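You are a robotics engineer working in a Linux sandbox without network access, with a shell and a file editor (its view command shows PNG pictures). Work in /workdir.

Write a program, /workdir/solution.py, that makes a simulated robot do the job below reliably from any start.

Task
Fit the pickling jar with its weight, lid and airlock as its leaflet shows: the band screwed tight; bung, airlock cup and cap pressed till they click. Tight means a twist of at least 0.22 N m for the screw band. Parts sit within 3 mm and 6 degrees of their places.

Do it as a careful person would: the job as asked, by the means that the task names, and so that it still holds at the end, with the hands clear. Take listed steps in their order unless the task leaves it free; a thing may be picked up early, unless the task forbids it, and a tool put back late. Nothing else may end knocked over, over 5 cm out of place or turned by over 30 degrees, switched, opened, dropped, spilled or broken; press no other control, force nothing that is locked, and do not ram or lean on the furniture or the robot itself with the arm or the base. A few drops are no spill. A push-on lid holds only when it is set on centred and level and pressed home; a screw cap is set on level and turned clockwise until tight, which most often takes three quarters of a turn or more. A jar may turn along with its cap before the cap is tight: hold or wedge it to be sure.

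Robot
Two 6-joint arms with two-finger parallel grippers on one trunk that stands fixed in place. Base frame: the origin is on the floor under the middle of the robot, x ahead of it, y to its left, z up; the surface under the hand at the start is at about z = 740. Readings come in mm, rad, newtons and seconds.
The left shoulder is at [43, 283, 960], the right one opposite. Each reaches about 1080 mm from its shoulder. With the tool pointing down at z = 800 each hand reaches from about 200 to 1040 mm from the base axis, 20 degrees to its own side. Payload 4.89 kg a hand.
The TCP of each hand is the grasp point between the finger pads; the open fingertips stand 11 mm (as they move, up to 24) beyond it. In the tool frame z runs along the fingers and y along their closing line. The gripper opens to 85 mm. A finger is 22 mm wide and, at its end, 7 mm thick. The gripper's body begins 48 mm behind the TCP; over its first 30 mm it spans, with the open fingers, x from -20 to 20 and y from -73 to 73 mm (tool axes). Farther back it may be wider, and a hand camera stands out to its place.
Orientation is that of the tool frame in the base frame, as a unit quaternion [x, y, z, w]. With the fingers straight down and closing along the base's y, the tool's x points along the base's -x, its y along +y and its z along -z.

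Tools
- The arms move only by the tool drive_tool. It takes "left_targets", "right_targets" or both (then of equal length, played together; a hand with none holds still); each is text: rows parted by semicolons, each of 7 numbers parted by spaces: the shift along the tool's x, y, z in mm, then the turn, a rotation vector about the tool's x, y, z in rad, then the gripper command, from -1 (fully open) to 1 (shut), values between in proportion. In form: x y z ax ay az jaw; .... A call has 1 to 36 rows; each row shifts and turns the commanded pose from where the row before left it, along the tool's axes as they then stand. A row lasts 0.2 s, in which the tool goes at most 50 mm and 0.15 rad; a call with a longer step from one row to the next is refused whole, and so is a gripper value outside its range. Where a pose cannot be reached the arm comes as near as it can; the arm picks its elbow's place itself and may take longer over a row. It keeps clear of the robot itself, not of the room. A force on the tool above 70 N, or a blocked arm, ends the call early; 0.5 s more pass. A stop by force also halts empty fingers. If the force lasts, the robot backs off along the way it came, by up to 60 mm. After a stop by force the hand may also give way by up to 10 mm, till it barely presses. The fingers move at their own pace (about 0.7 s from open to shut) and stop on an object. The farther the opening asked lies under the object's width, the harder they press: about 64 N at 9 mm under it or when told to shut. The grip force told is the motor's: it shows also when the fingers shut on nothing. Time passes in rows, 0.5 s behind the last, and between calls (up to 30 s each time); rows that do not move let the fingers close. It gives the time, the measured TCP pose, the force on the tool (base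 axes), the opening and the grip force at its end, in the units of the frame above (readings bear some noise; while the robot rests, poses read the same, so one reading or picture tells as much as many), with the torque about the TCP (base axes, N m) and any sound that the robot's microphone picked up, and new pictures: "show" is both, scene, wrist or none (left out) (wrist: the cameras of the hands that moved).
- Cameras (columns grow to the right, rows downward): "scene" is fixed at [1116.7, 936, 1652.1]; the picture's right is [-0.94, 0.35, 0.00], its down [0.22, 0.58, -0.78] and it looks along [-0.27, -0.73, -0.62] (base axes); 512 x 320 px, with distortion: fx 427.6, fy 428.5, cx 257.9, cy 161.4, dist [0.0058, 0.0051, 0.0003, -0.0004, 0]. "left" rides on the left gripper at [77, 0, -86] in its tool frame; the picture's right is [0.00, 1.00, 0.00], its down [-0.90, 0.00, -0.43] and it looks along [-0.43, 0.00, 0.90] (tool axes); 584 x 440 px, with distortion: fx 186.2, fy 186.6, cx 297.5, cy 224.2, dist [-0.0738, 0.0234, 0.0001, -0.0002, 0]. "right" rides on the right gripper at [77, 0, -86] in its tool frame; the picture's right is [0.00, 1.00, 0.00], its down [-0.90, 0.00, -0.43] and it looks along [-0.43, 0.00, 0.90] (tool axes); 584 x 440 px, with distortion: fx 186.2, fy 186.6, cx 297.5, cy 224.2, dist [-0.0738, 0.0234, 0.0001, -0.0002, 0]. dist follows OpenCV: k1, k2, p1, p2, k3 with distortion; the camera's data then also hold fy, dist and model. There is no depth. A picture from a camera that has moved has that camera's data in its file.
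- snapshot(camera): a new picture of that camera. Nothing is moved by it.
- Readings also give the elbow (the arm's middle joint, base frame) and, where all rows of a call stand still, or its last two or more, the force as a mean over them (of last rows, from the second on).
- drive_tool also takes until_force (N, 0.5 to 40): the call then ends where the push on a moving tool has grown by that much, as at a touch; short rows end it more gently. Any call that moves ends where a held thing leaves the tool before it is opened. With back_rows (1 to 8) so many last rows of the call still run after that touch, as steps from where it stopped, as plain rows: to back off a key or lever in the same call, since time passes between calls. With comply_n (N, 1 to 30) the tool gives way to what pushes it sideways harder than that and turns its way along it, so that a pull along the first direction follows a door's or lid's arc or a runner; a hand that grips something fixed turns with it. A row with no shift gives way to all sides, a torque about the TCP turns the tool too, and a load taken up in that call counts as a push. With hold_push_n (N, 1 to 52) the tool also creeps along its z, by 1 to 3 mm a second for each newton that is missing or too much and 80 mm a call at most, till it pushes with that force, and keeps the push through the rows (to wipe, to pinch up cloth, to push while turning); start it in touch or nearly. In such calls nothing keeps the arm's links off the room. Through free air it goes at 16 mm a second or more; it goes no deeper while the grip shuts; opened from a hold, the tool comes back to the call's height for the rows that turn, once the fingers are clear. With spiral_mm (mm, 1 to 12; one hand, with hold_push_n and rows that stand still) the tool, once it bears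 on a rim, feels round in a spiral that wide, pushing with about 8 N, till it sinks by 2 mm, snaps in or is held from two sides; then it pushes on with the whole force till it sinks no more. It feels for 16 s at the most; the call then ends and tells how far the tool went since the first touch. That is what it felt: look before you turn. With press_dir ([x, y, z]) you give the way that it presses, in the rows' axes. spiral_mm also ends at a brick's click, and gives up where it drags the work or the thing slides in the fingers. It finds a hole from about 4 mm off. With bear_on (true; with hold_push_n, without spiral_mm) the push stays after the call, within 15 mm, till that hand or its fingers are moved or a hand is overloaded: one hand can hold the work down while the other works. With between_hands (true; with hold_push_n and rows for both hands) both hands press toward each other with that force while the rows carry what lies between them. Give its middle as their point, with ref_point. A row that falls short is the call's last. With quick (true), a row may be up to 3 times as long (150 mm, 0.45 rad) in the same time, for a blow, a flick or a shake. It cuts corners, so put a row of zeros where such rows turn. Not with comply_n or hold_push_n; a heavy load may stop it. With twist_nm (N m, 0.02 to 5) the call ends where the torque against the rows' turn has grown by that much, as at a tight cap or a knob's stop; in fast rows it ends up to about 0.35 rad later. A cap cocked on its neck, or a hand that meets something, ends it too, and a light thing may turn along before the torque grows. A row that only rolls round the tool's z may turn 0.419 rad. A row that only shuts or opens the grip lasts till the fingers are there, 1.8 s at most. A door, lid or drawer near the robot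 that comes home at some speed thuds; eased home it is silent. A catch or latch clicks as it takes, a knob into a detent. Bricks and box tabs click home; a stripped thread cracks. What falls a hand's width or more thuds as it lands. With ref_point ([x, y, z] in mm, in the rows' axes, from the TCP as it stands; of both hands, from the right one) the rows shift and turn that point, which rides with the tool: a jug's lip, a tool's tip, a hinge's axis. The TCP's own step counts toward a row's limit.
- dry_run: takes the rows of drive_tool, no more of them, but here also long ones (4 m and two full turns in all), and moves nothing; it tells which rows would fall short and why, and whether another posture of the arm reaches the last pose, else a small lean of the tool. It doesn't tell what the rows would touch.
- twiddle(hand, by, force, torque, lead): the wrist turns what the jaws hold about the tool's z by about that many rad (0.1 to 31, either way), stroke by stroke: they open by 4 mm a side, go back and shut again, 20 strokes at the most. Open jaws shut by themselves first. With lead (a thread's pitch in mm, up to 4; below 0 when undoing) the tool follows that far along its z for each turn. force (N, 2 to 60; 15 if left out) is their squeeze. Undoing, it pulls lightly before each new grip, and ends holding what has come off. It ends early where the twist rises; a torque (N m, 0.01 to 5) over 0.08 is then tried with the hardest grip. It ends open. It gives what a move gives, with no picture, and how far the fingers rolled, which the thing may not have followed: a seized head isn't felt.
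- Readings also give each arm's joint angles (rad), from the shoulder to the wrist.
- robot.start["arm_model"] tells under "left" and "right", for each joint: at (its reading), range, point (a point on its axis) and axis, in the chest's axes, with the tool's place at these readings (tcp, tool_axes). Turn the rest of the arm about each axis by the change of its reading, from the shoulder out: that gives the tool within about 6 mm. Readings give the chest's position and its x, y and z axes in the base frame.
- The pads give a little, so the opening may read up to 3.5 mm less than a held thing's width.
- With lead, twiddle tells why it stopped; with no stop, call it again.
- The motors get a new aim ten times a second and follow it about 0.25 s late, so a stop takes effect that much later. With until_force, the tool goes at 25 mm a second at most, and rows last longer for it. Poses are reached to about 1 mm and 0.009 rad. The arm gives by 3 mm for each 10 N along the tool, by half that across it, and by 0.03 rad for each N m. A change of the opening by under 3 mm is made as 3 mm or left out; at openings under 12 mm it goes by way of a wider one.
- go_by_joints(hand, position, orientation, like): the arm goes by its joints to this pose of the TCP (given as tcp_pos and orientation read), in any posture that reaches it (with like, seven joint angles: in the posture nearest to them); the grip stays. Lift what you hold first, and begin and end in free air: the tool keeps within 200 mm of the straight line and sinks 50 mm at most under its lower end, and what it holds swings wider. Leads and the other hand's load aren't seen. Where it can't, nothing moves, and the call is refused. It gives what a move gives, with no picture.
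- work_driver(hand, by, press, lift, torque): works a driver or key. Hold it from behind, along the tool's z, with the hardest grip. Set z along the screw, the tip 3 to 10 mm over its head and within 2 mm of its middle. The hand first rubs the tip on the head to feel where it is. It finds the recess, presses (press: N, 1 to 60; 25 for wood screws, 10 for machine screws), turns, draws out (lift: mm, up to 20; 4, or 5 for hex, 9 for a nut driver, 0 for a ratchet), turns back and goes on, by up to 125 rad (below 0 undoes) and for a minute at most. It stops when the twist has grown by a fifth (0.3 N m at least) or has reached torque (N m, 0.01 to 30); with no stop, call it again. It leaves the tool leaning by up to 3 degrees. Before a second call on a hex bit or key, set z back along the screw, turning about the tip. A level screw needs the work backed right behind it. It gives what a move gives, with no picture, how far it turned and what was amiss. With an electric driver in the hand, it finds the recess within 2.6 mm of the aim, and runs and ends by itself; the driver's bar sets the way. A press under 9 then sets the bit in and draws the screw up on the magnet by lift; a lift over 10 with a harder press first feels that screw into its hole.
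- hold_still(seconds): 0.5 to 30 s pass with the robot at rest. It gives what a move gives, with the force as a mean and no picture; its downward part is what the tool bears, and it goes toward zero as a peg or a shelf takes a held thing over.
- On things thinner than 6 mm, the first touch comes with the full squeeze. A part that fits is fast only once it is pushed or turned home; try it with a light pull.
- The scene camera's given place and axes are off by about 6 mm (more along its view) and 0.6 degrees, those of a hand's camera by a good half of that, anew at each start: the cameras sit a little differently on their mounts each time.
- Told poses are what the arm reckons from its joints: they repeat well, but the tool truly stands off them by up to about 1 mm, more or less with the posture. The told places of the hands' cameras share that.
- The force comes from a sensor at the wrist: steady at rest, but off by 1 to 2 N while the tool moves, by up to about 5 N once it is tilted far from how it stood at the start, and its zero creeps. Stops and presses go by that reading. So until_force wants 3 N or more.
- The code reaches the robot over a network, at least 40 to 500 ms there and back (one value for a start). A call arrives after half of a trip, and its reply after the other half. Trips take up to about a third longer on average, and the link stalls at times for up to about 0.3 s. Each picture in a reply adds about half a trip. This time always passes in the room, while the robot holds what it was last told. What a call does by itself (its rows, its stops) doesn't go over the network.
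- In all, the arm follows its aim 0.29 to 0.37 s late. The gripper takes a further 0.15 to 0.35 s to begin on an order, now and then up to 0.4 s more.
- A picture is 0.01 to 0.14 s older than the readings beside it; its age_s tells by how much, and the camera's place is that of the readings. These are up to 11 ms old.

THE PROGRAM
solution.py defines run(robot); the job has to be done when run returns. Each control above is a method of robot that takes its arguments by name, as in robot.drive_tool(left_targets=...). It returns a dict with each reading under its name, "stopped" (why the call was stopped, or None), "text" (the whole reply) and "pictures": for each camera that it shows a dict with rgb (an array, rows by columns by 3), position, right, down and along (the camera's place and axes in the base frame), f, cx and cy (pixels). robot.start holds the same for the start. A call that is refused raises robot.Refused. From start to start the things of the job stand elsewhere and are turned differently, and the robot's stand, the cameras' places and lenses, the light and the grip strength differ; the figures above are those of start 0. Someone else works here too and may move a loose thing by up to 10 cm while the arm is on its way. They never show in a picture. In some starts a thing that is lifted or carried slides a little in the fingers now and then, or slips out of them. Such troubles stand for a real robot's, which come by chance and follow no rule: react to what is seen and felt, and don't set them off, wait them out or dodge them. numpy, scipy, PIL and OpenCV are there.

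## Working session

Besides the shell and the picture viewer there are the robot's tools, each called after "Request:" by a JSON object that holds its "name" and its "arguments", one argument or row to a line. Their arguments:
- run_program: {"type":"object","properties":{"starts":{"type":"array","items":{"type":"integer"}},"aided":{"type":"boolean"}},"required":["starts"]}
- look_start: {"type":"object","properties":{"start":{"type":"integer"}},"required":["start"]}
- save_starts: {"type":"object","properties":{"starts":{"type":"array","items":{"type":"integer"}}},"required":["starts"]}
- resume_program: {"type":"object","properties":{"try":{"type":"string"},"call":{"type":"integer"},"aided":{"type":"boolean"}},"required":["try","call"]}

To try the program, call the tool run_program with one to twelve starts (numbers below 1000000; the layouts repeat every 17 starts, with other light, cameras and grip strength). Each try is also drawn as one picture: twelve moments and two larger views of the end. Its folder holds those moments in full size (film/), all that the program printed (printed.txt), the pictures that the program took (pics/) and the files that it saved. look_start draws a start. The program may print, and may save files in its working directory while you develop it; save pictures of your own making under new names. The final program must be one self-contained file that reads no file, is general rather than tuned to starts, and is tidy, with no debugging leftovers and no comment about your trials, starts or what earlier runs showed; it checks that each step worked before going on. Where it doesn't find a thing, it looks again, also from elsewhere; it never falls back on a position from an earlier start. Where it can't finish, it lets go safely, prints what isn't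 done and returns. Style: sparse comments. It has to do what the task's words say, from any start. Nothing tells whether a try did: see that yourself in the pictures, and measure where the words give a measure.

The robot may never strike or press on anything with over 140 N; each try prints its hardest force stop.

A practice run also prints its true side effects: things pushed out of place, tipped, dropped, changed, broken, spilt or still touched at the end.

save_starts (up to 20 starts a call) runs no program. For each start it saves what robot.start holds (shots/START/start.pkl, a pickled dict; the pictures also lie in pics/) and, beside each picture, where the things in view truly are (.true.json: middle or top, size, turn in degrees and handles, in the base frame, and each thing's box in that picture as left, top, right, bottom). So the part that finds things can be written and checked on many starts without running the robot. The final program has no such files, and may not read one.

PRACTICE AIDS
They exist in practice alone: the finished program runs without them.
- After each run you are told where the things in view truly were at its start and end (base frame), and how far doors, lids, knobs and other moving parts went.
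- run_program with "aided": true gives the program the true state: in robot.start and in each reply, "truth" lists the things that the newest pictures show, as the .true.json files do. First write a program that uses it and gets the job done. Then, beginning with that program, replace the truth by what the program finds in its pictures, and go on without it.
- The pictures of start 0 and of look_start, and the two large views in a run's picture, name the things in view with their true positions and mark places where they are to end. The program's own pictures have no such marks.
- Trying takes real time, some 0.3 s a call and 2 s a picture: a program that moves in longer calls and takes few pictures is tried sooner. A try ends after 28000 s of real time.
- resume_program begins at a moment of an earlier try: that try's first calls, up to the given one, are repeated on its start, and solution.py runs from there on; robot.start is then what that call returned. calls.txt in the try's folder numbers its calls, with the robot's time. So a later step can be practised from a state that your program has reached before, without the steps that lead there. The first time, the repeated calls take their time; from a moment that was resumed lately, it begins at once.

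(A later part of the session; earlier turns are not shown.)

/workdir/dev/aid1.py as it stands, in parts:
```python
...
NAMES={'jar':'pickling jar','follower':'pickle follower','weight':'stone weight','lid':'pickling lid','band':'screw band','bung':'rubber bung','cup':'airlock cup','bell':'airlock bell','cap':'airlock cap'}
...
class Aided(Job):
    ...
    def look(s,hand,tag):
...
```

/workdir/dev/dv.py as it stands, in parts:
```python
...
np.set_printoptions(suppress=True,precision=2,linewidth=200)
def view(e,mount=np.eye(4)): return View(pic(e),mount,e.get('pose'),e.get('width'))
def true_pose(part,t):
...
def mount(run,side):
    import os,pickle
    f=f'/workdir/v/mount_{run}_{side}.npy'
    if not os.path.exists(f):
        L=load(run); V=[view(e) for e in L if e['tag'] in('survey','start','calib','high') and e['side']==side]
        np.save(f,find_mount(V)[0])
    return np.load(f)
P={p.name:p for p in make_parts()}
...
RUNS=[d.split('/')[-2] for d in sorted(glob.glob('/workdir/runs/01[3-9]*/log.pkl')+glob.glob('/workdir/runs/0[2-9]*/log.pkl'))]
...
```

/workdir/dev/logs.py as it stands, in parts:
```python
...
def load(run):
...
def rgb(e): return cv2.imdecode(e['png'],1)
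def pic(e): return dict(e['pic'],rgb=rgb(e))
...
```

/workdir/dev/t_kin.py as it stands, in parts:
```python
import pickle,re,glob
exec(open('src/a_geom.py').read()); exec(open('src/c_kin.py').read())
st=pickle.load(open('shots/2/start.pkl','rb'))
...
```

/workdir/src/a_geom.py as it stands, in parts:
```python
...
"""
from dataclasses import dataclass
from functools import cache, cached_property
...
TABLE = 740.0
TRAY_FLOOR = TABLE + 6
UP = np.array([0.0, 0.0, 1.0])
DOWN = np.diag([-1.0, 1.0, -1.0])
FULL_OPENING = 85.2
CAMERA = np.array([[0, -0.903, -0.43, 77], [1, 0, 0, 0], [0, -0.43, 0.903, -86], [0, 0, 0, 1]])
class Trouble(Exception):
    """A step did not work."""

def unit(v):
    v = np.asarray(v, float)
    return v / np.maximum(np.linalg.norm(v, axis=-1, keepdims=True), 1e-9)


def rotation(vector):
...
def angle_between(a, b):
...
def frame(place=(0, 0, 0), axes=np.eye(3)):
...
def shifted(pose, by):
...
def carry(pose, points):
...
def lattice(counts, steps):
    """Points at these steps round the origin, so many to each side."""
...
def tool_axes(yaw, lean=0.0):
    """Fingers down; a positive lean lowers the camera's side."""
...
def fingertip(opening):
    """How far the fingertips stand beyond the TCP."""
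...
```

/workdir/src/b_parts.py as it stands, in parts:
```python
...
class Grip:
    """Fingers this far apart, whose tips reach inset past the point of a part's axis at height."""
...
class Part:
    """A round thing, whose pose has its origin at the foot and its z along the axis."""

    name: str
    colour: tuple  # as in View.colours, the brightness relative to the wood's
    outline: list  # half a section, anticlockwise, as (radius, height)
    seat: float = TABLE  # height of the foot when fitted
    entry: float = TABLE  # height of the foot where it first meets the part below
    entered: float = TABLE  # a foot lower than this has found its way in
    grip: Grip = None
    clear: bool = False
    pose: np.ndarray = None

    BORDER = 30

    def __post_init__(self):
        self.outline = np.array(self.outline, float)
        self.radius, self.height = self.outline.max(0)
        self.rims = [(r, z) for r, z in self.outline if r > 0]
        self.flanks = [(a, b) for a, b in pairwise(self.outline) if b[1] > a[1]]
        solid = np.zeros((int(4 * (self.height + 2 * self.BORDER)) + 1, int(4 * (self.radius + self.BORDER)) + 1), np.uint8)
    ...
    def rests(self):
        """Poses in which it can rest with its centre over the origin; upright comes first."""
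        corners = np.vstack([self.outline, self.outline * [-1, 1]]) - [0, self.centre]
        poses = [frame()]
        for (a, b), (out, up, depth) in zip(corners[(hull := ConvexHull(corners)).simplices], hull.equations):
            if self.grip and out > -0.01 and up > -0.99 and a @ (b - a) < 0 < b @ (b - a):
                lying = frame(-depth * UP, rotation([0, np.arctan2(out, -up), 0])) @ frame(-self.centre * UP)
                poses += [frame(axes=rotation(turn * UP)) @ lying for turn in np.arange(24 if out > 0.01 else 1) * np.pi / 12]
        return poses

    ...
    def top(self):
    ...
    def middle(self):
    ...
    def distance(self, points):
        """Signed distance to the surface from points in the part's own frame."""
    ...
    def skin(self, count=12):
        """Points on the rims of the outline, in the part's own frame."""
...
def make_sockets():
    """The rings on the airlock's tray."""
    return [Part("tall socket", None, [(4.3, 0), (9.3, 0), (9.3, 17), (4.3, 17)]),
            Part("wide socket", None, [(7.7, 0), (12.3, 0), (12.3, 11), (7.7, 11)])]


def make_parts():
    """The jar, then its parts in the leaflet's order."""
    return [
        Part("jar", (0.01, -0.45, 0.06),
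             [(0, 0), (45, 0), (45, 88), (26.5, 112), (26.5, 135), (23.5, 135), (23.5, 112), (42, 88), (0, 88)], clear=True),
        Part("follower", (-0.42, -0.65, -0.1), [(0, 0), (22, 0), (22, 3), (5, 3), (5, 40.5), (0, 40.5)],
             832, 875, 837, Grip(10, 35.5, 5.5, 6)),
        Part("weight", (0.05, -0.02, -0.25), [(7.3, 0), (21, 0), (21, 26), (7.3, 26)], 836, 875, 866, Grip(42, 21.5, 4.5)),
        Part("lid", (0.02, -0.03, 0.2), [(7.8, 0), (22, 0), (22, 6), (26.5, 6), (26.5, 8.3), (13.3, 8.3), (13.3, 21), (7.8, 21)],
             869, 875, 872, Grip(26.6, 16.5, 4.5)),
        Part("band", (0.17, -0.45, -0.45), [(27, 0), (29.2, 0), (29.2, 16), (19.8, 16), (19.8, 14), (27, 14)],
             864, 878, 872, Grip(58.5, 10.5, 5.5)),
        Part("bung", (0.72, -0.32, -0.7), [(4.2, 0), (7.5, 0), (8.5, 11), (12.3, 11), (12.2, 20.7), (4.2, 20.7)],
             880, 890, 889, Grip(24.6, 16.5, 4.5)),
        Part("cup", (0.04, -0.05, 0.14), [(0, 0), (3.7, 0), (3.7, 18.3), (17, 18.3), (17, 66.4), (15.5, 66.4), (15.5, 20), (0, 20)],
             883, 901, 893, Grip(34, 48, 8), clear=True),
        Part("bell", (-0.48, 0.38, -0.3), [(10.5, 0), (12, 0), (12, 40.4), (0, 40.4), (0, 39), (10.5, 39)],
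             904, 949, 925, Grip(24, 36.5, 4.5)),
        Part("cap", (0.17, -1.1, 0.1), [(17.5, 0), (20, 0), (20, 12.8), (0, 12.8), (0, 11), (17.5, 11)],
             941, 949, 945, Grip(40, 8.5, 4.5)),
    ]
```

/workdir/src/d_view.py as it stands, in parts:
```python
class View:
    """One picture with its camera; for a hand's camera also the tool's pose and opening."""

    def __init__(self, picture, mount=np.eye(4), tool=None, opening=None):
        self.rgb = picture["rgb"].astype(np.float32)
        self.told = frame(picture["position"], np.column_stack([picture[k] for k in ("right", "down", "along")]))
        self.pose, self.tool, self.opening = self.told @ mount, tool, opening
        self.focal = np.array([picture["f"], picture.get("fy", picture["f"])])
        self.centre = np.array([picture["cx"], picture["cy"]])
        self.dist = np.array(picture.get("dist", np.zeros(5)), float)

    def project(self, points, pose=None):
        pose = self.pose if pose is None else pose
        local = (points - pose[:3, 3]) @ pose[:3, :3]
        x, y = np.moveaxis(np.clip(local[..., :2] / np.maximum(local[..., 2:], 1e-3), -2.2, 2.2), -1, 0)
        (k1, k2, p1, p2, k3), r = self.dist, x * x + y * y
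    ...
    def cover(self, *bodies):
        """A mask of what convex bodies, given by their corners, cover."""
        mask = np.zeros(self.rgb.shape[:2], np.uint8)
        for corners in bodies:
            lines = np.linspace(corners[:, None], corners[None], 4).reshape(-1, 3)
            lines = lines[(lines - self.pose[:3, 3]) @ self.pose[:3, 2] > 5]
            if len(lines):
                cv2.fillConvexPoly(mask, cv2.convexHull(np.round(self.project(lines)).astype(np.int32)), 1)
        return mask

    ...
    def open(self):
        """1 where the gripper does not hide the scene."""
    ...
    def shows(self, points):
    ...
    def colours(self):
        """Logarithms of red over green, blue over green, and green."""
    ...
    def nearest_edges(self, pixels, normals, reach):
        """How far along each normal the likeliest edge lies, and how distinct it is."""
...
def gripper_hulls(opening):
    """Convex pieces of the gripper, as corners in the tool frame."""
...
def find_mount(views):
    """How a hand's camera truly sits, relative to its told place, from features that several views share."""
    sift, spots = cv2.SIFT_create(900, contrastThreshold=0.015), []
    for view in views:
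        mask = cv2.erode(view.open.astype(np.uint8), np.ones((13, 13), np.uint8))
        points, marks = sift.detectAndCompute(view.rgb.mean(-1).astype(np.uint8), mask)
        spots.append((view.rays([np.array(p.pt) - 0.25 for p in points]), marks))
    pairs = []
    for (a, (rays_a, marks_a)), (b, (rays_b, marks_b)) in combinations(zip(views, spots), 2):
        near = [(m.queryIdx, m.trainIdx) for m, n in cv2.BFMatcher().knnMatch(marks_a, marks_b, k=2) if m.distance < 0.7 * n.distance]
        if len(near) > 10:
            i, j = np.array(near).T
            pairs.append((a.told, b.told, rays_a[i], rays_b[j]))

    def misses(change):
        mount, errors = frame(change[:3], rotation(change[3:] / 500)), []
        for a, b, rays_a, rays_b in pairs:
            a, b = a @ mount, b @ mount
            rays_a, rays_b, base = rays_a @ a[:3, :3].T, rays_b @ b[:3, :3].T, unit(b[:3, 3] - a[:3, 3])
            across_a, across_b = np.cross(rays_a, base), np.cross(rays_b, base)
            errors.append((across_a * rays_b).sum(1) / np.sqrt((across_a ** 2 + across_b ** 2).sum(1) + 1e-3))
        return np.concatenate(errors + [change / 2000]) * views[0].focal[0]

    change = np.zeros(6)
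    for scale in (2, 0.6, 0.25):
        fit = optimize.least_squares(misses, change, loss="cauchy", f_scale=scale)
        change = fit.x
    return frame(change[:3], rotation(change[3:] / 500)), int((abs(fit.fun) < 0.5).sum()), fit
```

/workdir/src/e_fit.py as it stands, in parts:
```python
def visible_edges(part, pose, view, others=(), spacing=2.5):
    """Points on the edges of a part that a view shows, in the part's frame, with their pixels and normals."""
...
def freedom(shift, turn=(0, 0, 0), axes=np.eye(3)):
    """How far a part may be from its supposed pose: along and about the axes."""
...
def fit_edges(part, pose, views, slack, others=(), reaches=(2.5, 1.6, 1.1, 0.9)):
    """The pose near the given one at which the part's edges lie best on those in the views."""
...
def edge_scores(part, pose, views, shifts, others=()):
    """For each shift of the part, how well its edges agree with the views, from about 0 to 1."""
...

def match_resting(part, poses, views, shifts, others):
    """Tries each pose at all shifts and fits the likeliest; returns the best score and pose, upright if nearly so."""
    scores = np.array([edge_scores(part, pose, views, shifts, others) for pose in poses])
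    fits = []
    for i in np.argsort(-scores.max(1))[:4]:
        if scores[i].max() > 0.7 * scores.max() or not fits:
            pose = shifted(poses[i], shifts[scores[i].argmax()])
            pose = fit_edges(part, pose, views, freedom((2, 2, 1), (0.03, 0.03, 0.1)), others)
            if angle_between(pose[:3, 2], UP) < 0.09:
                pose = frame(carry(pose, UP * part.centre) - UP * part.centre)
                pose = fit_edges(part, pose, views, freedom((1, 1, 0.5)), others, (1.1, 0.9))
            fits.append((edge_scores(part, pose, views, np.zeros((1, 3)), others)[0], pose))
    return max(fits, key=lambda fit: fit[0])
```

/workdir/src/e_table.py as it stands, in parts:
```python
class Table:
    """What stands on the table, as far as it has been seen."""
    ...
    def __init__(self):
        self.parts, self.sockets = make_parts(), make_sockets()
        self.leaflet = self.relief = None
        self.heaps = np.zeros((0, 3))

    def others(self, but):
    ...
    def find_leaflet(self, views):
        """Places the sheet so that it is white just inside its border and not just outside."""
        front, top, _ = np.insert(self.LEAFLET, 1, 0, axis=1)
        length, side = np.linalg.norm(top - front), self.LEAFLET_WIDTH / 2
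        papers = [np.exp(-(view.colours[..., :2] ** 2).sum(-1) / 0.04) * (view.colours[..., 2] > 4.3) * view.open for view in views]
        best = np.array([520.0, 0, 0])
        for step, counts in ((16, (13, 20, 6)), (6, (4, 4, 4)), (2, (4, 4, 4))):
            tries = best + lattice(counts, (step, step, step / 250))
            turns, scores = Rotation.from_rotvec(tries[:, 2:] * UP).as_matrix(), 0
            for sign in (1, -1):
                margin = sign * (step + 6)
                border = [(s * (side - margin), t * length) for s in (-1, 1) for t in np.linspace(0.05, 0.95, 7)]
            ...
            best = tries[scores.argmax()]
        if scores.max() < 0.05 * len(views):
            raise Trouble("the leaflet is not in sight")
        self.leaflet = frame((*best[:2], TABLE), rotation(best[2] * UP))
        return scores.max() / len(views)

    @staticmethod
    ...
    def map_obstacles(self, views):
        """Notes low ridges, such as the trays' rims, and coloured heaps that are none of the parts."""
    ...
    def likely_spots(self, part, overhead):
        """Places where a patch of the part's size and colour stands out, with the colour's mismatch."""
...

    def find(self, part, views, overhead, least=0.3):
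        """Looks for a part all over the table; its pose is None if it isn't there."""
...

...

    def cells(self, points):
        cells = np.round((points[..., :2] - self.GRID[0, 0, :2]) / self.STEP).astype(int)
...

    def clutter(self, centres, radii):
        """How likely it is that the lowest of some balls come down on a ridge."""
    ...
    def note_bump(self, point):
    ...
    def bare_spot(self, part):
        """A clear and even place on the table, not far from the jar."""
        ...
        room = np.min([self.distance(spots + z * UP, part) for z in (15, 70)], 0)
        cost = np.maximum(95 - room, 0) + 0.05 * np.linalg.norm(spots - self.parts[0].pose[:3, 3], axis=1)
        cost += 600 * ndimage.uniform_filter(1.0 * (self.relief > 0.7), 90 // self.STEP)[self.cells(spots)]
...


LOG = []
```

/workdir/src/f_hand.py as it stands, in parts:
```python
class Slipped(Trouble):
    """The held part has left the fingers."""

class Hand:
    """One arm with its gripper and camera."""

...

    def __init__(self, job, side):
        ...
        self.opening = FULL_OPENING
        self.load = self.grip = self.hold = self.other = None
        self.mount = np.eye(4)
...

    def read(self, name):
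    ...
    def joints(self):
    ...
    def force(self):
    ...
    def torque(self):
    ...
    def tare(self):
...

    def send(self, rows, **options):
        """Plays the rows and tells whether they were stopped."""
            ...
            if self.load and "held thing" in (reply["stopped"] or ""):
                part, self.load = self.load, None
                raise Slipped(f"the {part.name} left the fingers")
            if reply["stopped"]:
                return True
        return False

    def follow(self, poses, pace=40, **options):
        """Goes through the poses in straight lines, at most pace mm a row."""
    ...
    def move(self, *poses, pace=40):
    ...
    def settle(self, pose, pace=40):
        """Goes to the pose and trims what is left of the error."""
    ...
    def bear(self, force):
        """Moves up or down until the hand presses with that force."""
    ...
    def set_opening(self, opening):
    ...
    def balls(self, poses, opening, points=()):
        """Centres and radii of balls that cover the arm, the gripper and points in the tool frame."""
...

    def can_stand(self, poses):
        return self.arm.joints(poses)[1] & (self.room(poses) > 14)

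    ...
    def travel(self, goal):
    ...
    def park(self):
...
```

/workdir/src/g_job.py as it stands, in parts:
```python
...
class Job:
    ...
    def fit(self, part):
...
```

```bash
cd /workdir; python3 - <<'E'
import re
def sub(f,a,b,cnt=1):
    s=open(f).read(); assert a in s,(f,a); open(f,'w').write(s.replace(a,b,cnt))
sub('src/b_parts.py','''            if self.grip and out > -0.01 and up > -0.99 and a @ (b - a) < 0 < b @ (b - a):''',
'''            alike = up < -0.99 or (up > 0.99 and abs(self.centre - self.height / 2) < 0.5)
            if self.grip and out > -0.01 and not alike and a @ (b - a) < 0 < b @ (b - a):''')
sub('src/d_view.py','''    """One picture with its camera; for a hand's camera also the tool's pose and opening."""

    def __init__(self, picture, mount=np.eye(4), tool=None, opening=None):
        self.rgb = picture["rgb"].astype(np.float32)
        self.told = frame(picture["position"], np.column_stack([picture[k] for k in ("right", "down", "along")]))
        self.pose, self.tool, self.opening = self.told @ mount, tool, opening
''','''    """One picture with its camera; for a hand's camera also the tool's pose and the convex bodies that it carries."""

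    def __init__(self, picture, mount=np.eye(4), tool=None, bodies=()):
        self.picture, self.rgb = picture, picture["rgb"].astype(np.float32)
        self.told = frame(picture["position"], np.column_stack([picture[k] for k in ("right", "down", "along")]))
        self.pose, self.tool, self.bodies = self.told @ mount, tool, bodies
''')
sub('src/d_view.py','''        mask = np.zeros(self.rgb.shape[:2], np.uint8)
        if self.tool is not None:
            mask = self.cover(*[carry(self.tool, corners) for corners in gripper_hulls(self.opening)])
''','''        mask = self.cover(*[carry(self.tool, corners) for corners in self.bodies])
''')
sub('src/d_view.py','''        fit = optimize.least_squares(misses, change, loss="cauchy", f_scale=scale)
        change = fit.x
    return frame(change[:3], rotation(change[3:] / 500)), int((abs(fit.fun) < 0.5).sum()), fit''','''        change = optimize.least_squares(misses, change, loss="cauchy", f_scale=scale).x
    return frame(change[:3], rotation(change[3:] / 500))''')
s=open('src/e_fit.py').read()
s=s[:s.index('def match_resting')]+'''def agreement(part, pose, views, others=()):
    """How well a part at that pose explains the views, by its edges and its colour."""
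    pixels = np.vstack([view.colours[view.cover(carry(pose, part.skin())) * view.open > 0] for view in views] + [np.full(3, 9)])
    mismatch = np.percentile(np.linalg.norm((pixels - part.colour) * [1.5, 1, 0], axis=1), 25)
    return edge_scores(part, pose, views, np.zeros((1, 3)), others)[0] - max(mismatch - 0.15, 0)


def match_resting(part, poses, views, shifts, others):
    """Tries each pose at all shifts and fits the likeliest; returns the best score and pose, upright if nearly so."""
    scores = np.array([edge_scores(part, pose, views, shifts, others) for pose in poses])
    fits = []
    for i in np.argsort(-scores.max(1))[:4]:
        if scores[i].max() > 0.7 * scores.max() or not fits:
            pose = shifted(poses[i], shifts[scores[i].argmax()])
            pose = fit_edges(part, pose, views, freedom((2, 2, 1), (0.03, 0.03, 0.1)), others)
            if angle_between(pose[:3, 2], UP) < 0.09:
                pose = frame(carry(pose, UP * part.centre) - UP * part.centre)
                pose = fit_edges(part, pose, views, freedom((1, 1, 0.5)), others, (1.1, 0.9))
            fits.append((agreement(part, pose, views, others), pose))
    return max(fits, key=lambda fit: fit[0])


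def match_level(part, pose, views, others, reach):
    """The best score and pose of a part that may have moved sideways."""
    shifts = lattice((int(reach / 1.5),) * 2 + (0,), 1.5)
    pose = shifted(pose, shifts[edge_scores(part, pose, views, shifts, others).argmax()])
    pose = fit_edges(part, pose, views, freedom((1, 1, 0)), others, (1.6, 1.1, 0.9))
    return agreement(part, pose, views, others), pose


def drift(part, hold, before, after):
    """By how many pixels the edges of a held part have moved between two views."""
    _, pixels, normals = visible_edges(part, before.tool @ hold, before, spacing=1.5)
    offsets, weights = before.nearest_edges(pixels, normals, 1.2)
    offsets, found = after.nearest_edges(pixels + offsets[:, None] * normals, normals, 2.5)
    weights = weights * (weights > 0.5) * found * normals[:, 1] ** 2
    return np.percentile(abs(offsets), 50, weights=weights + 1e-6, method="inverted_cdf")


def match_held(part, hold, view):
    """Where a part that has slid now sits in the tool frame; a slide along the fingers is the likeliest."""
    axes, pads = view.tool[:3, :3], carry(view.tool, 15 * UP)
    fits = []
    for across, turns, doubt in ((0, [0], 0), (6, np.arange(-3, 4) * 0.07, 0.05)):
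        poses = [frame(pads, rotation(axes[:, 1] * turn)) @ shifted(view.tool @ hold, -pads) for turn in turns]
        shifts = lattice((across, 0, 9), 1.2) @ axes.T
        scores = np.array([edge_scores(part, pose, [view], shifts) - 0.1 * abs(turn) for pose, turn in zip(poses, turns)])
        i, j = np.unravel_index((scores - 0.003 * np.linalg.norm(shifts, axis=1)).argmax(), scores.shape)
        slack = freedom((across / 6, 0, 1), (0, across / 300, 0), axes)
        pose = fit_edges(part, shifted(poses[i], shifts[j]), [view], slack, (), (1.6, 1.1, 0.9))
        fits.append((agreement(part, pose, [view]) - doubt, np.linalg.inv(view.tool) @ pose))
    return max(fits, key=lambda fit: fit[0])
'''
open('src/e_fit.py','w').write(s)
sub('dev/dv.py',"def view(e,mount=np.eye(4)): return View(pic(e),mount,e.get('pose'),e.get('width'))","def view(e,mount=np.eye(4),load=False): return View(pic(e),mount,e.get('pose'),(gripper_hulls(e['width']) if e['side'] else [])+([carry(e['hold'],P[e['load']].skin())] if load and e.get('load') else []))")
sub('dev/dv.py',"find_mount(V)[0]","find_mount(V)")
E
python3 -c "import numpy;print(numpy.__version__)"
cat > /tmp/m9.py <<'E'
exec(open('/workdir/dev/dv.py').read())
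rng=np.random.default_rng(0)
def lview(run,e,mask=True): return view(e,mount(run,e['side']),mask)
def world(e,but):
    O=[]
    for n,p in P.items():
        t=e['all'].get(NAMES[n])
        p.pose=true_pose(p,t) if t else None
        if t and n!=but and n!=e.get('load'): O.append(p)
    return O
def mism(part,pose,views):
    pixels = np.vstack([view.colours[view.cover(carry(pose, part.skin())) * view.open > 0] for view in views] + [np.full(3, 9)])
    return np.percentile(np.linalg.norm((pixels - part.colour) * [1.5, 1, 0], axis=1), 25)
if __name__=='__main__':
  res={}
  for run in RUNS:
    L=load(run)
    for i,e in enumerate(L[:200]):
        w=e['tag'].split()
        if w[0]=='inspect' and L[i-1]['tag']==e['tag']:
            O=world(e,w[1]); V=[lview(run,x) for x in L[i-1:i+1]]; p=P[w[1]]
            res.setdefault((w[1],'stack' if p.pose[2,3]>800 else 'table'),[]).append(mism(p,p.pose,V))
            if e.get('load') and P['jar'].tilt<.1:
                q=P[e['load']]; s,pose=match_resting(q,[frame((*P['jar'].pose[:2,3],q.seat+4))],V,lattice((5,5,4),2),O+[p])
                res.setdefault((q.name,'NEG'),[]).append(s)
        if w[0] in('approach','held'):
            O=world(e,w[1]); p=P[w[1]]; res.setdefault((w[1],w[0]),[]).append(mism(p,p.pose,[lview(run,e,False)]))
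  for k,v in sorted(res.items()): print(k,len(v),'%.2f %.2f %.2f'%(min(v),np.median(v),max(v)))
E
python3 /tmp/m9.py
```

```text
2.3.5
('band', 'NEG') 4 0.13 0.28 0.29
('band', 'approach') 24 0.03 0.07 0.18
('band', 'held') 12 0.04 0.09 0.18
('band', 'stack') 15 0.06 0.10 0.19
('band', 'table') 12 0.04 0.06 0.15
('bell', 'NEG') 1 -0.31 -0.31 -0.31
('bell', 'approach') 4 0.10 0.14 0.18
('bell', 'held') 2 0.07 0.08 0.08
('bell', 'stack') 1 0.09 0.09 0.09
('bell', 'table') 2 0.07 0.10 0.14
('bung', 'NEG') 1 -0.34 -0.34 -0.34
('bung', 'approach') 12 0.05 0.12 0.18
('bung', 'held') 1 0.14 0.14 0.14
('bung', 'stack') 6 0.05 0.06 0.07
('bung', 'table') 9 0.04 0.06 0.17
('cap', 'NEG') 1 -0.21 -0.21 -0.21
('cap', 'approach') 2 0.03 0.04 0.05
('cap', 'held') 1 0.04 0.04 0.04
('cap', 'stack') 5 0.02 0.03 0.04
('cap', 'table') 1 0.02 0.02 0.02
('cup', 'NEG') 1 0.05 0.05 0.05
('cup', 'approach') 6 0.05 0.05 0.05
('cup', 'held') 3 0.04 0.06 0.06
('cup', 'stack') 6 0.05 0.07 0.09
('cup', 'table') 2 0.04 0.05 0.05
('follower', 'NEG') 12 -0.43 -0.05 0.18
('follower', 'approach') 34 0.04 0.09 0.80
('follower', 'held') 13 0.05 0.08 0.80
('follower', 'stack') 23 0.04 0.19 0.88
('follower', 'table') 17 0.03 0.07 0.17
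('jar', 'table') 25 0.14 0.22 0.41
('lid', 'NEG') 5 0.42 0.49 0.52
('lid', 'approach') 10 0.02 0.04 0.14
('lid', 'held') 5 0.02 0.04 0.13
('lid', 'stack') 11 0.02 0.05 0.14
('lid', 'table') 9 0.02 0.02 0.12
('weight', 'NEG') 12 0.02 0.10 0.39
('weight', 'approach') 24 0.02 0.04 0.13
('weight', 'held') 12 0.02 0.05 0.11
('weight', 'stack') 15 0.01 0.06 0.19
('weight', 'table') 12 0.02 0.04 0.16
```

```bash
cd /workdir; cat > /tmp/m10.py <<'E'
__name__='x'; exec(open('/tmp/m9.py').read())
stem=Part('stem',P['follower'].colour,[(0,3),(5,3),(5,40.5),(0,40.5)])
res={}
for run in RUNS:
    L=load(run)
    for i,e in enumerate(L[:200]):
        w=e['tag'].split()
        if len(w)<2 or not e['side'] or w[0] not in('inspect','approach','held') or w[1] not in('follower','weight'): continue
        if w[0]=='inspect' and L[i-1]['tag']!=e['tag']: continue
        O=world(e,'follower')
        if P['follower'].pose[2,3]<800 or (w[1]=='weight' and P['weight'].pose[2,3]<800): continue
        V=[lview(run,x,False) for x in L[i-(w[0]=='inspect'):i+1]]; on=P['weight'].pose[2,3]>800
        J=match_level(P['jar'],P['jar'].pose,V,[],4)[1]-P['jar'].pose
        for q in(stem,P['follower'])+((P['weight'],) if on else ()):
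            tp=P['weight' if q.name=='weight' else 'follower'].pose
            s,p=match_level(q,shifted(tp,[*rng.normal(0,1,2),0]),V,O+[P['follower']] if q.name=='weight' else O,6); res.setdefault((w[0],on,q.name),[]).append([s,*(p-tp-J)[:2,3]])
for k,v in sorted(res.items()):
    v=np.array(v); print(k,len(v),'score',np.sort(v[:,0])[[0,min(1,len(v)-1),len(v)//2]],v[:,1:].mean(0),v[:,1:].std(0),abs(v[:,1:]).max(0))
E
python3 /tmp/m10.py
```

```text
('approach', np.True_, 'follower') 6 score [-0.55 -0.52 -0.5 ] [2.94 1.32] [1.47 1.48] [4.85 2.97]
('approach', np.True_, 'stem') 6 score [0.41 0.41 0.44] [-2.08 -0.79] [0.41 0.98] [2.58 2.34]
('approach', np.True_, 'weight') 6 score [0.48 0.52 0.57] [0.26 0.3 ] [0.21 0.44] [0.62 0.9 ]
('held', np.True_, 'follower') 1 score [-0.56 -0.56 -0.56] [5.94 4.03] [0. 0.] [5.94 4.03]
('held', np.True_, 'stem') 1 score [0.05 0.05 0.05] [-1.48  0.94] [0. 0.] [1.48 0.94]
('held', np.True_, 'weight') 1 score [0.45 0.45 0.45] [-0.76 -0.86] [0. 0.] [0.76 0.86]
('inspect', np.False_, 'follower') 12 score [-0.15  0.25  0.73] [0.18 0.34] [0.5  0.63] [1.24 1.44]
('inspect', np.False_, 'stem') 12 score [0.2  0.26 0.46] [-0.21 -0.05] [0.46 0.49] [1.27 1.06]
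('inspect', np.True_, 'follower') 26 score [-0.33 -0.25 -0.06] [-0.06  0.02] [0.55 0.92] [1.31 1.93]
('inspect', np.True_, 'stem') 26 score [0.47 0.49 0.62] [ 0.07 -0.64] [0.59 0.78] [1.32 1.86]
('inspect', np.True_, 'weight') 26 score [0.33 0.34 0.6 ] [-0.05  0.11] [0.77 0.53] [2.03 1.63]
```

```bash
cd /workdir; python3 - <<'E'
def sub(f,a,b,cnt=1):
    s=open(f).read(); assert a in s,(f,a); open(f,'w').write(s.replace(a,b,cnt))
sub('src/a_geom.py','''def unit(v):''','''class Lost(Trouble):
    """A part is not where it was thought to be."""


class Cramped(Trouble):
    """No hand can get at a part."""


def unit(v):''')
sub('src/b_parts.py','''    clear: bool = False
''','''    clear: bool = False
    least: float = 0.42  # the agreement with close views at which it counts as seen
''')
sub('src/b_parts.py','''869, 875, 872, Grip(26.6, 16.5, 4.5)),''','''869, 875, 872, Grip(26.6, 16.5, 4.5), least=0.57),''')
sub('src/b_parts.py','''    return [Part("tall socket", None, [(4.3, 0), (9.3, 0), (9.3, 17), (4.3, 17)]),
            Part("wide socket", None, [(7.7, 0), (12.3, 0), (12.3, 11), (7.7, 11)])]''','''    return [Part("wide socket", None, [(7.7, 0), (12.3, 0), (12.3, 11), (7.7, 11)]),
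            Part("tall socket", None, [(4.3, 0), (9.3, 0), (9.3, 17), (4.3, 17)])]''')
sub('src/e_fit.py','''    pixels = np.vstack([view.colours[view.cover(carry(pose, part.skin())) * view.open > 0] for view in views] + [np.full(3, 9)])
    mismatch = np.percentile(np.linalg.norm((pixels - part.colour) * [1.5, 1, 0], axis=1), 25)
    return edge_scores(part, pose, views, np.zeros((1, 3)), others)[0] - max(mismatch - 0.15, 0)
''','''    score = edge_scores(part, pose, views, np.zeros((1, 3)), others)[0]
    pixels = np.vstack([view.colours[view.cover(carry(pose, part.skin())) * view.open > 0] for view in views])
    if part.colour and len(pixels):
        mismatch = np.percentile(np.linalg.norm((pixels - part.colour) * [1.5, 1, 0], axis=1), 25)
        score -= max(mismatch - (0.4 if part.clear else 0.17), 0)
    return score
''')
s=open('src/e_table.py').read()
s=s.replace('''        self.parts, self.sockets = make_parts(), make_sockets()
''','''        self.parts, self.sockets = make_parts(), make_sockets()
        self.jar = self.parts[0]
        self.stack = [self.jar]
''')
s=s.replace('''        if scores.max() < 0.05 * len(views):
            raise Trouble("the leaflet is not in sight")
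        self.leaflet = frame((*best[:2], TABLE), rotation(best[2] * UP))
        return scores.max() / len(views)
''','''        if scores.max() > 0.05 * len(views):
            self.leaflet = frame((*best[:2], TABLE), rotation(best[2] * UP))
''')
a=s.index('    def find(self'); b=s.index('    def cells(')
s=s[:a]+'''    def find(self, part, views, overhead):
        """Looks for a part all over the table."""
        shifts = np.vstack([lattice([int(2.5 + part.radius / 5)] * 2 + [0], 2.4) + z * UP for z in (-3, 3)])
        best = (0.36, None)
        for spot, mismatch in self.likely_spots(part, overhead):
            if best[0] < 0.6 - mismatch / 2:
                around = spot + lattice((1, 1, 1), 15 + part.radius / 2) + part.centre * UP
                near = sorted(views, key=lambda v: np.linalg.norm(v.pose[:3, 3] - spot) - 500 * v.shows(around).mean())[:4]
                score, pose = match_resting(part, [shifted(pose, spot) for pose in part.rests], near, shifts, self.others(part))
                best = max(best, (score - mismatch / 2, pose), key=lambda fit: fit[0])
        if best[1] is not None:
            self.place(part, best[1])

    def take_stock(self, views):
        """Finds the jar and the loose parts anew, the most distinct first; what is not found has no pose."""
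        for thing in self.parts + self.sockets:
            thing.pose = None
        overhead, named = self.overhead(views), {part.name: part for part in self.parts}
        for part in map(named.get, ("jar", "bell", "bung", "cap", "follower", "lid", "weight", "band", "cup")):
            if part is self.jar or part not in self.stack:
                self.find(part, views, overhead)
        self.map_obstacles(views)

    def place(self, part, pose):
        """Notes a part's pose; what is fitted moves with the jar, and what is low rests on the table or a tray."""
        if part in self.stack:
            for fitted in self.stack:
                fitted.pose = frame((*carry(pose, UP * part.height)[:2], fitted.seat))
        else:
            gaps = np.array([TABLE, TRAY_FLOOR]) - carry(pose, part.skin(36))[:, 2].min()
            part.pose = shifted(pose, UP * (gaps * (abs(gaps) < 3)).sum())

    def measure(self, part, views):
        """Corrects a part's pose from close views; tells whether it is there."""
        centre, others, least = carry(part.pose, UP * part.centre), self.others(part), part.least
        if part in self.stack:
            score, pose = match_level(part, part.pose, views, others, 12)
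        elif centre[2] < TABLE + 70:
            poses = [part.pose] + [shifted(pose, (*centre[:2], TABLE + 3)) for pose in part.rests]
            score, pose = match_resting(part, poses, views, lattice((6, 6, 1), (2, 2, 3)), others)
        elif part.seat + part.height < self.jar.top[2]:
            score, pose = match_level(part, frame((*centre[:2], part.seat)), views, others, 6)
            least = 0.28
        else:
            score, pose = match_resting(part, [frame(centre - UP * part.centre)], views, lattice((5, 5, 4), 2), others)
        if score > least:
            self.place(part, pose)
        return score > least

    def confirm(self, part, view):
        """Tells whether one more view shows the part where it is thought to be."""
        score, pose = match_level(part, part.pose, [view], self.others(part), 7.5)
        return score > 0.35 and np.linalg.norm(pose - part.pose) < 3.5

    def find_sockets(self, part, views):
        """Notes the tray's sockets near a part, where they may be in the fingers' way."""
        spot = frame((*part.middle[:2], TRAY_FLOOR))
        for socket in self.sockets:
            socket.pose = None
        for socket in self.sockets:
            shifts = lattice((32, 32, 0), 1.6)
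            shifts = shifts[self.distance(spot[:3, 3] + shifts + socket.height * UP) > socket.radius - 3]
            if len(shifts):
                score, pose = match_resting(socket, [spot], views, shifts, ())
                socket.pose = pose if score > 0.5 else None

'''+s[b:]
s=s.replace("self.parts[0].pose","self.jar.pose").replace("\n\nLOG = []\n","")
open('src/e_table.py','w').write(s.rstrip()+'\n')

s=open('src/f_hand.py').read()
s=s[s.index('class Hand'):]
s=s.replace("self.load = self.grip = self.hold = self.other = None","self.load = self.grip = self.hold = self.sight = self.other = None")
s=s.replace('''                part, self.load = self.load, None
                raise Slipped(f"the {part.name} left the fingers")''','''                part, self.load = self.load, None
                if self.pose[2, 3] > part.top[2] + 80 or part.top[2] > TABLE + 90:
                    part.pose = self.pose @ self.hold
                raise Trouble(f"the {part.name} left the fingers")''')
s=s.replace('''    def send(self''','''    def look(self, at_load=False):
        picture = self.job.robot.snapshot(camera=self.side)["pictures"][self.side]
        load = [carry(self.hold, self.load.skin())] if self.load and not at_load else []
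        return View(picture, self.mount, self.pose, gripper_hulls(self.read("grip_width")) + load)

    def send(self''')
open('src/f_hand.py','w').write(s)
E
cat > src/g_job.py <<'E'
class Job:
    """The steps of the leaflet."""

    TIGHT, PITCH = 0.36, 4
    STANDING = (0, -10, 10, -20, 20, -30, 30, -40)
    LYING = (-45, -60, -75, -90, 90, 75, 60, 45)
    INVERTED = (-135, 135, -150, 150, -120, 120)
    NUDGES = [(0, 0), (0, 0)] + [(r * np.cos(a), r * np.sin(a)) for r in (1.2, 2.4) for a in np.arange(5) * 0.8 * np.pi]
    STATIONS = [(800, 260, 960, yaw, 0) for yaw in (2.2, 1.1, 0, -1.1, -2.2)]
    STATIONS += [(780, 120, 970, 0, -0.2), (900, 160, 950, 0, 0.35), (780, 410, 950, 0, 0)]

    def __init__(self, robot):
        self.robot, self.reading, self.heard = robot, robot.start, ""
        self.table = Table()
        self.jar, *self.parts = self.table.parts
        self.follower, self.weight, self.lid, self.band, self.bung, self.cup, self.bell, self.cap = self.parts
        self.base = dict(zip(self.parts, [self.jar] * 3 + [self.lid] * 2 + [self.bung] + [self.cup] * 2))
        self.hands = left, right = Hand(self, "left"), Hand(self, "right")
        left.other, right.other = right, left
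        self.surveys = 0

    def locate_leaflet(self):
        """The leaflet is the one tall thing in the arms' way; it is looked for from above."""
        views = {hand: [] for hand in self.hands}
        for y in (330, 250):
            for hand in self.hands:
                hand.move(shifted(hand.pose, UP * max(1080 - hand.pose[2, 3], 0)))
                for x, z, lean in ((720, 1090, -0.15), (860, 1080, 0.15)):
                    hand.move(frame((x, hand.sign * y, z), tool_axes(0, lean)))
                    views[hand].append(hand.look())
            self.table.find_leaflet(sum(views.values(), [View(self.robot.start["pictures"]["scene"])]))
            if self.table.leaflet is not None:
                return views
        raise Trouble("the leaflet is not in sight")

    def survey(self):
        """Looks over the whole table, each time from other places; the first time it also calibrates the cameras."""
        first = self.table.leaflet is None
        views = self.locate_leaflet() if first else {hand: [] for hand in self.hands}
        fitted = len(self.table.stack)
        rise = 0 if first else max(part.entry + part.height for part in self.parts[:fitted]) - 890
        shift = np.array([(0, 0, 0), (-45, 50, 0), (20, -45, 0)][self.surveys % 3]) + rise * UP
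        self.surveys += 1
        for hand in self.hands:
            hand.set_opening(FULL_OPENING)
            if not first:
                hand.other.park()
            for *place, yaw, lean in self.STATIONS:
                pose = frame((place + shift) * [1, hand.sign, 1], tool_axes(hand.sign * yaw, lean))
                if hand.can_stand(pose):
                    hand.travel(pose)
                    views[hand].append(hand.look())
            hand.park()
            if first:
                hand.mount = find_mount(views[hand])
        self.table.take_stock([View(v.picture, hand.mount, v.tool, v.bodies) for hand in self.hands for v in views[hand]])

    def inspect(self, hand, part, axes):
        """Measures a part from two sides, if possible with the tool's axes as given; returns the views."""
        views = []
        for side in (-1, 1):
            rays = [(side * u, v, 1) for u, v in ((0.3, -0.35), (0.6, -0.1), (0, -0.5), (0.75, 0.15), (0.6, -0.6))]
            spots = [carry(CAMERA, distance * unit(ray)) for distance in (135, 160, 190, 240) for ray in rays]
            turns = [axes] + [tool_axes(yaw, lean) for lean in (0, -0.4, 0.4) for yaw in (0, 1.6, -1.6, 2.7, -2.7)]
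            poses = np.array([frame(part.top - turn @ spot, turn) for turn in turns for spot in spots])
            clear = hand.can_stand(poses) & (hand.lowest(poses) > part.top[2] + 5)
            if clear.any():
                hand.travel(poses[clear.argmax()])
                views.append(hand.look())
        if not views or not self.table.measure(part, views):
            raise Lost(f"the {part.name} is not where it was")
        return views

    def is_on(self, part):
        """Whether the part has found its way onto the jar, fastened or not."""
        return (np.linalg.norm((part.middle - self.jar.top)[:2]) < 6 and part.pose[2, 3] < part.entered + 2.5
                and part.tilt < (0.35 if part is self.bung else 0.12))

    def options(self, hand, part, at, hold, opening):
        """Tool poses all round a part that rests at a pose, and what each costs."""
        poses = at @ np.array([frame(axes=rotation(UP * turn)) for turn in np.arange(36) * np.pi / 18]) @ np.linalg.inv(hold)
        rise = max(part.entry + 22 - at[2, 3], 30) if at[2, 3] > TABLE + 80 else 45
        path = np.array([shifted(poses, share * rise * UP) for share in (0, 0.4, 1)])
        centres, radii = hand.balls(path, opening)
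        room = (self.table.distance(centres, part) - radii).min(-1)
        floor = min(carry(at, part.skin())[:, 2].min(), TRAY_FLOOR)
        height = (centres[0, ..., 2] - np.where(radii > 10, radii + 24, radii)).min(-1) - floor
        (q, *_), reachable = hand.arm.joints(path)
        lean = np.arccos(np.clip(-poses[:, 2, 2], -1, 1))
        cost = 2 * np.maximum(10 - room.min(0), 0) + 0.5 * np.maximum(25 - room[-1], 0) + 30 * self.table.clutter(centres[0], radii)
        cost += 10 * lean * (1 + lean) + 6 * np.maximum(-poses[:, 2, 0], 0) + 25 * abs(poses[:, 2, 1])
        cost += np.linalg.norm(q - hand.joints, axis=1) + 20 * np.maximum(abs(q[:, 4] - np.pi / 2) - 0.8, 0)
        return poses, np.where(reachable.all(0) & (room.min(0) > 0) & (height > 1), cost, np.inf)

    def choose(self, part, grip, leans, hands, then=None):
        """The best hand and its pose at the part; with then, the hold must suit that pose of the part too."""
        least, best = np.inf, None
        for hand in hands:
            for hold in map(grip.hold, leans):
                poses, cost = self.options(hand, part, part.pose, hold, grip.width + grip.slack)
                if then is not None and cost.min() < least:
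                    cost = cost + self.options(hand, part, then, hold, grip.width + 5)[1].min()
                if cost.min() < least:
                    least, best = cost.min(), (hand, poses[cost.argmin()])
        if best is None:
            raise Cramped(f"no hand can get at the {part.name}")
        return best

    def reach_for(self, part, grip, leans, opening, then=None):
        """Brings the best hand over the part; returns it and its pose at the part."""
        hand, pose = self.choose(part, grip, leans, self.hands, then)
        hand.other.park()
        hand.set_opening(opening)
        views = self.inspect(hand, part, pose[:3, :3])
        if self.is_on(part):
            part.pose = frame(part.middle - UP * part.height / 2)
        elif part.top[2] < TABLE + 80:
            self.table.find_sockets(part, views)
        pose = self.choose(part, grip, leans, [hand], then)[1]
        hand.travel(shifted(pose, 30 * UP if pose[2, 3] > TABLE + 80 else 45 * UP))
        return hand, pose

    def grasp(self, part, grip, leans, then=None):
        """Closes a hand on the part and returns that hand."""
        hand, pose = self.reach_for(part, grip, leans, grip.width + grip.slack, then)
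        above = carry(part.pose, part.skin())[:, 2].max() - carry(part.pose, UP * grip.height)[2] + grip.inset + 4
        for gap, pace in ((above, 10), (0, 2.5)):
            if hand.follow([shifted(pose, gap * UP)], pace, until_force=4):
                for side in (-1, 1):
                    self.table.note_bump(carry(pose, (0, side * (hand.opening / 2 + 4), fingertip(hand.opening))))
                raise Trouble(f"the fingers met something at the {part.name}")
            if gap and not self.table.confirm(part, hand.look()):
                raise Trouble(f"the {part.name} has been moved")
        hand.settle(pose)
        hand.tare()
        hand.set_opening(grip.width - 10)
        if not hand.opening + 1.2 < hand.read("grip_width") < grip.width + 2.5:
            raise Trouble(f"the fingers missed the {part.name}")
        hand.grip, hand.hold = grip, np.linalg.inv(hand.pose) @ part.pose
        hand.hold[1, 3] = 0
        return hand

    def pick(self, part, grip, leans, then):
        """Lifts the part in a hold that suits its next pose; returns the hand."""
        hand = self.grasp(part, grip, leans, then)
        hand.sight = hand.look()
        if not self.table.confirm(part, hand.sight):
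            raise Trouble(f"the {part.name} sits badly in the fingers")
        hand.load = part
        hand.move(shifted(hand.pose, 45 * UP), pace=15)
        return hand

    def check_hold(self, hand):
        part, view = hand.load, hand.look(at_load=True)
        if drift(part, hand.hold, hand.sight, view) > 0.9:
            score, hold = match_held(part, hand.hold, view)
            if score < 0.35:
                raise Trouble(f"the {part.name} has slid in the fingers")
            hand.hold, hand.sight = hold, view

    def release(self, hand, part):
        hand.load, part.pose = None, hand.pose @ hand.hold
        hand.set_opening(hand.grip.width + hand.grip.slack)
        hand.move(shifted(hand.pose, UP * (part.height - hand.grip.height + 28)), pace=12)

    def set_down(self, hand, goal):
        """Lowers the load until it rests."""
        poses, cost = self.options(hand, hand.load, goal, hand.hold, hand.grip.width + hand.grip.slack)
        pose = poses[cost.argmin()]
        hand.travel(shifted(pose, 45 * UP))
        hand.move(shifted(pose, 14 * UP), pace=10)
        hand.shift(-24 * UP, 1.5, until_force=3.5)
        self.release(hand, hand.load)

    def leans(self, part):
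        return self.STANDING if part.tilt < 0.6 else self.LYING if part.tilt < 2.5 else self.INVERTED

    def lay_clear(self, part):
        """Moves a part that can't go straight to the jar to a bare spot: upright if it can be, else on its side."""
        spot = self.table.bare_spot(part)
        away = 1 if spot[1] > self.jar.top[1] else -1
        lying = [pose for pose in part.rests if abs(pose[2, 2]) < 0.8]
        lying.sort(key=lambda pose: -away * pose[1, 2])
        upright = part.rests[:1] if part is not self.cup else []
        grip, leans = (Grip(7.4, 4, 5), (-90, 90, -135, 135)) if part is self.cup else (part.grip, self.leans(part))
        for goal in upright + lying[::4]:
            try:
                hand = self.pick(part, grip, leans, shifted(goal, spot))
            except Cramped:
                continue
            return self.set_down(hand, shifted(goal, spot))
        raise Cramped(f"no hand can get at the {part.name}")

    def fetch(self, part, seat):
        for _ in range(2):
            try:
                return self.pick(part, part.grip, self.leans(part), seat)
            except Cramped:
                self.lay_clear(part)
        return self.pick(part, part.grip, self.leans(part), seat)

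    def set_on(self, part):
        """Picks the part up and lowers it onto what is already fitted."""
        below = self.base[part]
        seat = frame((*below.top[:2], part.entered))
        hand = self.fetch(part, seat)
        poses, cost = self.options(hand, part, seat, hand.hold, part.grip.width + 5)
        axes = poses[cost.argmin(), :3, :3]
        spin = axes @ hand.hold[:3, :3]
        self.inspect(hand, below, axes)

        def over(height, nudge=(0, 0)):
            return frame((*(below.top[:2] + nudge), height), spin) @ np.linalg.inv(hand.hold)

        self.check_hold(hand)
        hand.travel(over(part.entry + 22))
        self.heard = ""
        for nudge in self.NUDGES:
            hand.move(over(part.entry + 10, nudge), pace=10)
            self.check_hold(hand)
            hand.settle(over(part.entry + 4, nudge), pace=10)
            hand.shift(UP * (part.seat - part.entry - 7), 1.5, until_force=9 if part is self.bung else 3.5)
            if (hand.pose @ hand.hold)[2, 3] < part.entered:
                break
        else:
            hand.shift(UP * (part.entry + 22 - (hand.pose @ hand.hold)[2, 3]), 10)
            raise Trouble(f"the {part.name} does not go in")
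        self.release(hand, part)
        part.pose = frame((*below.top[:2], part.seat + 2))
        if part is not self.follower:
            self.inspect(hand, part, hand.pose[:3, :3])
            if not self.is_on(part):
                raise Trouble(f"the {part.name} sits askew")

    def centre(self, part):
        """Shuts the fingers on the stem crosswise, then circles it, so that the jar's neck nudges the weight to the middle."""
        hand = self.grasp(self.jar, Grip(10, 130, 3.5, 8), (0,))
        hand.set_opening(18)
        pose = hand.pose @ frame(axes=rotation(np.copysign(np.pi / 2, -hand.arm.inward * hand.joints[5]) * UP))
        pose[:2, 3] = self.jar.top[:2]
        hand.settle(pose)
        hand.set_opening(0)
        hand.move(*[shifted(pose, (2.8 * np.cos(a), 2.8 * np.sin(a), 1.5)) for a in np.arange(14) * np.pi / 6], pace=1.6)
        hand.settle(shifted(pose, 1.5 * UP), 1.6)
        hand.shift(-3 * UP, 1, until_force=3.5)
        hand.set_opening(18)
        hand.move(shifted(hand.pose, 35 * UP), pace=12)
        self.table.measure(self.jar, self.inspect(hand, part, hand.pose[:3, :3]))
        if np.linalg.norm((part.middle - self.jar.top)[:2]) > 2.5:
            raise Trouble(f"the {part.name} is off the middle")

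    def click_home(self, hand):
        """Presses down until something clicks, and eases off again."""
        for _ in range(24):
            if "snap" in self.heard or hand.force[2] > 53:
                break
            hand.shift([*np.clip(0.1 * hand.force[:2], -0.4, 0.4), -3], 1.5)
        hand.bear(0)

    def press_top(self, part):
        hand, pose = self.reach_for(part, Grip(0, part.height + 1, 0), (0, -10, 10, -20, 20), 0)
        hand.settle(shifted(pose, 7 * UP), 10)
        hand.tare()
        if not hand.shift(-17 * UP, 1.5, until_force=3.5):
            raise Trouble(f"the fingers missed the {part.name}")
        self.click_home(hand)
        hand.shift(25 * UP, 12)
        self.check_fast(hand, part, "snap" in self.heard)

    def press_held(self, part):
        hand = self.grasp(part, part.grip, (0, -10, 10, -20, 20))
        self.click_home(hand)
        self.release(hand, part)
        self.check_fast(hand, part, "snap" in self.heard)

    def regrip(self, hand, turn):
        """Lets go of the band, turns the wrist and takes hold again at the proper height."""
        hand.bear(0)
        hand.set_opening(self.band.grip.width + 10)
        hand.shift(UP * (self.band.seat + 2 - (hand.pose @ hand.hold)[2, 3]), 10)
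        hand.send([(0, 0, 0, 0, 0, turn / 16)] * (16 if turn else 0))
        hand.tare()
        hand.set_opening(self.band.grip.width - 10)

    def tighten(self, hand):
        """Bears down, so that the jar stays put, and turns in small steps; returns the greatest twist."""
        twist = 0
        for push in (17, 17, 17, 23, 29, 35):
            hand.bear(push)
            hand.send([(0, 0, 0, 0, 0, 0.04), np.zeros(6), np.zeros(6)])
            twist = max(twist, hand.torque[2])
            if twist > self.TIGHT or (push > 17 and twist < 0.13):
                break
        hand.bear(0)
        return twist

    def screw(self, band):
        hand = self.grasp(band, band.grip, (0,))
        twist = 0
        for _ in range(6):
            at = hand.arm.inward * hand.joints[5]
            if at > 2:
                self.regrip(hand, -2.75 - at)
                at = -2.75
            hand.bear(7)
            if hand.send([(0, 0, 0.09 * self.PITCH / (2 * np.pi), 0, 0, 0.09)] * int((2.55 - at) / 0.09), twist_nm=0.1):
                self.regrip(hand, 0)
                twist = self.tighten(hand)
                if twist > 0.13:
                    break
        hand.bear(0)
        self.release(hand, band)
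        self.check_fast(hand, band, twist > 0.28)

    def check_fast(self, hand, part, felt):
        """The click or the twist must have been felt, and the part must be seen level at its height."""
        part.pose = frame((*part.middle[:2], part.seat + 1))
        self.inspect(hand, part, hand.pose[:3, :3])
        if not felt or part.pose[2, 3] > part.seat + 3 or part.tilt > 0.105:
            raise Trouble(f"the {part.name} is not fast")

    def let_go(self):
        """Puts back what is held, opens the fingers and lifts the hands."""
        for hand in self.hands:
            if hand.load:
                self.set_down(hand, hand.load.pose)
            elif hand.pose[2, 3] < 1000:
                if hand.read("grip_force") > 3:
                    hand.set_opening(hand.read("grip_width") + 8)
                hand.shift(45 * UP, 12)

    def search(self, part):
        """Looks on the jar if the part was last near it, and else over the whole table."""
        if part.pose is not None and self.jar.pose is not None and np.linalg.norm((part.middle - self.jar.top)[:2]) < 40:
            hand = min(self.hands, key=lambda hand: np.linalg.norm(hand.pose[:3, 3] - self.jar.top))
            part.pose = frame((*self.jar.top[:2], part.seat + 6))
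            with suppress(Lost):
                self.inspect(hand, part, DOWN)
                return
        self.survey()

    def attempt(self, part):
        if part.pose is None or self.jar.pose is None:
            raise Lost(f"the {part.name if part.pose is None else 'jar'} is not in sight")
        if not self.is_on(part):
            self.set_on(part)
        if part is self.weight or (part is self.follower and np.linalg.norm((part.middle - self.jar.top)[:2]) > 1.2):
            self.centre(part)
        elif part is self.band:
            self.screw(part)
        elif part in (self.bung, self.cap):
            self.press_top(part)
        elif part is self.cup:
            self.press_held(part)

    def fit(self, part):
        lost = False
        for count in range(1, 8):
            try:
                self.let_go() if count > 1 else None
                if lost:
                    self.search(part)
                self.attempt(part)
                self.table.stack.append(part)
                return self.table.place(part, part.pose)
            except Trouble as trouble:
                print(f"Trying again: {trouble}.")
                lost = isinstance(trouble, Lost) or count % 3 == 0
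        raise Trouble(f"the {part.name} could not be fitted")


def run(robot):
    job = Job(robot)
    try:
        job.survey()
        for part in job.parts:
            job.fit(part)
        print("The jar is fitted.")
    except (Trouble, robot.Refused) as trouble:
        missing = ", ".join(part.name for part in job.parts if part not in job.table.stack)
        print(f"Stopped: {trouble}. Not fitted: {missing}.")
        with suppress(Trouble, robot.Refused):
            job.let_go()
    if job.table.leaflet is not None:
        for hand in job.hands:
            with suppress(Trouble, robot.Refused):
                hand.park()
E
python3 - <<'E'
def sub(f,a,b,cnt=1):
    s=open(f).read(); assert a in s,(f,a); open(f,'w').write(s.replace(a,b,cnt))
sub('/workdir/src/a_geom.py','from dataclasses','from contextlib import suppress\nfrom dataclasses')
sub('/workdir/src/f_hand.py','''    def can_stand(''','''    def lowest(self, poses):
        """The height of the lowest point of fingers and load at each pose."""
        centres, radii = self.balls(poses, self.opening, carry(self.hold, self.load.skin()) if self.load else ())
        return (centres[..., 2] - radii).min(-1)

    def can_stand(''')
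E
```

```text
(no output)
```

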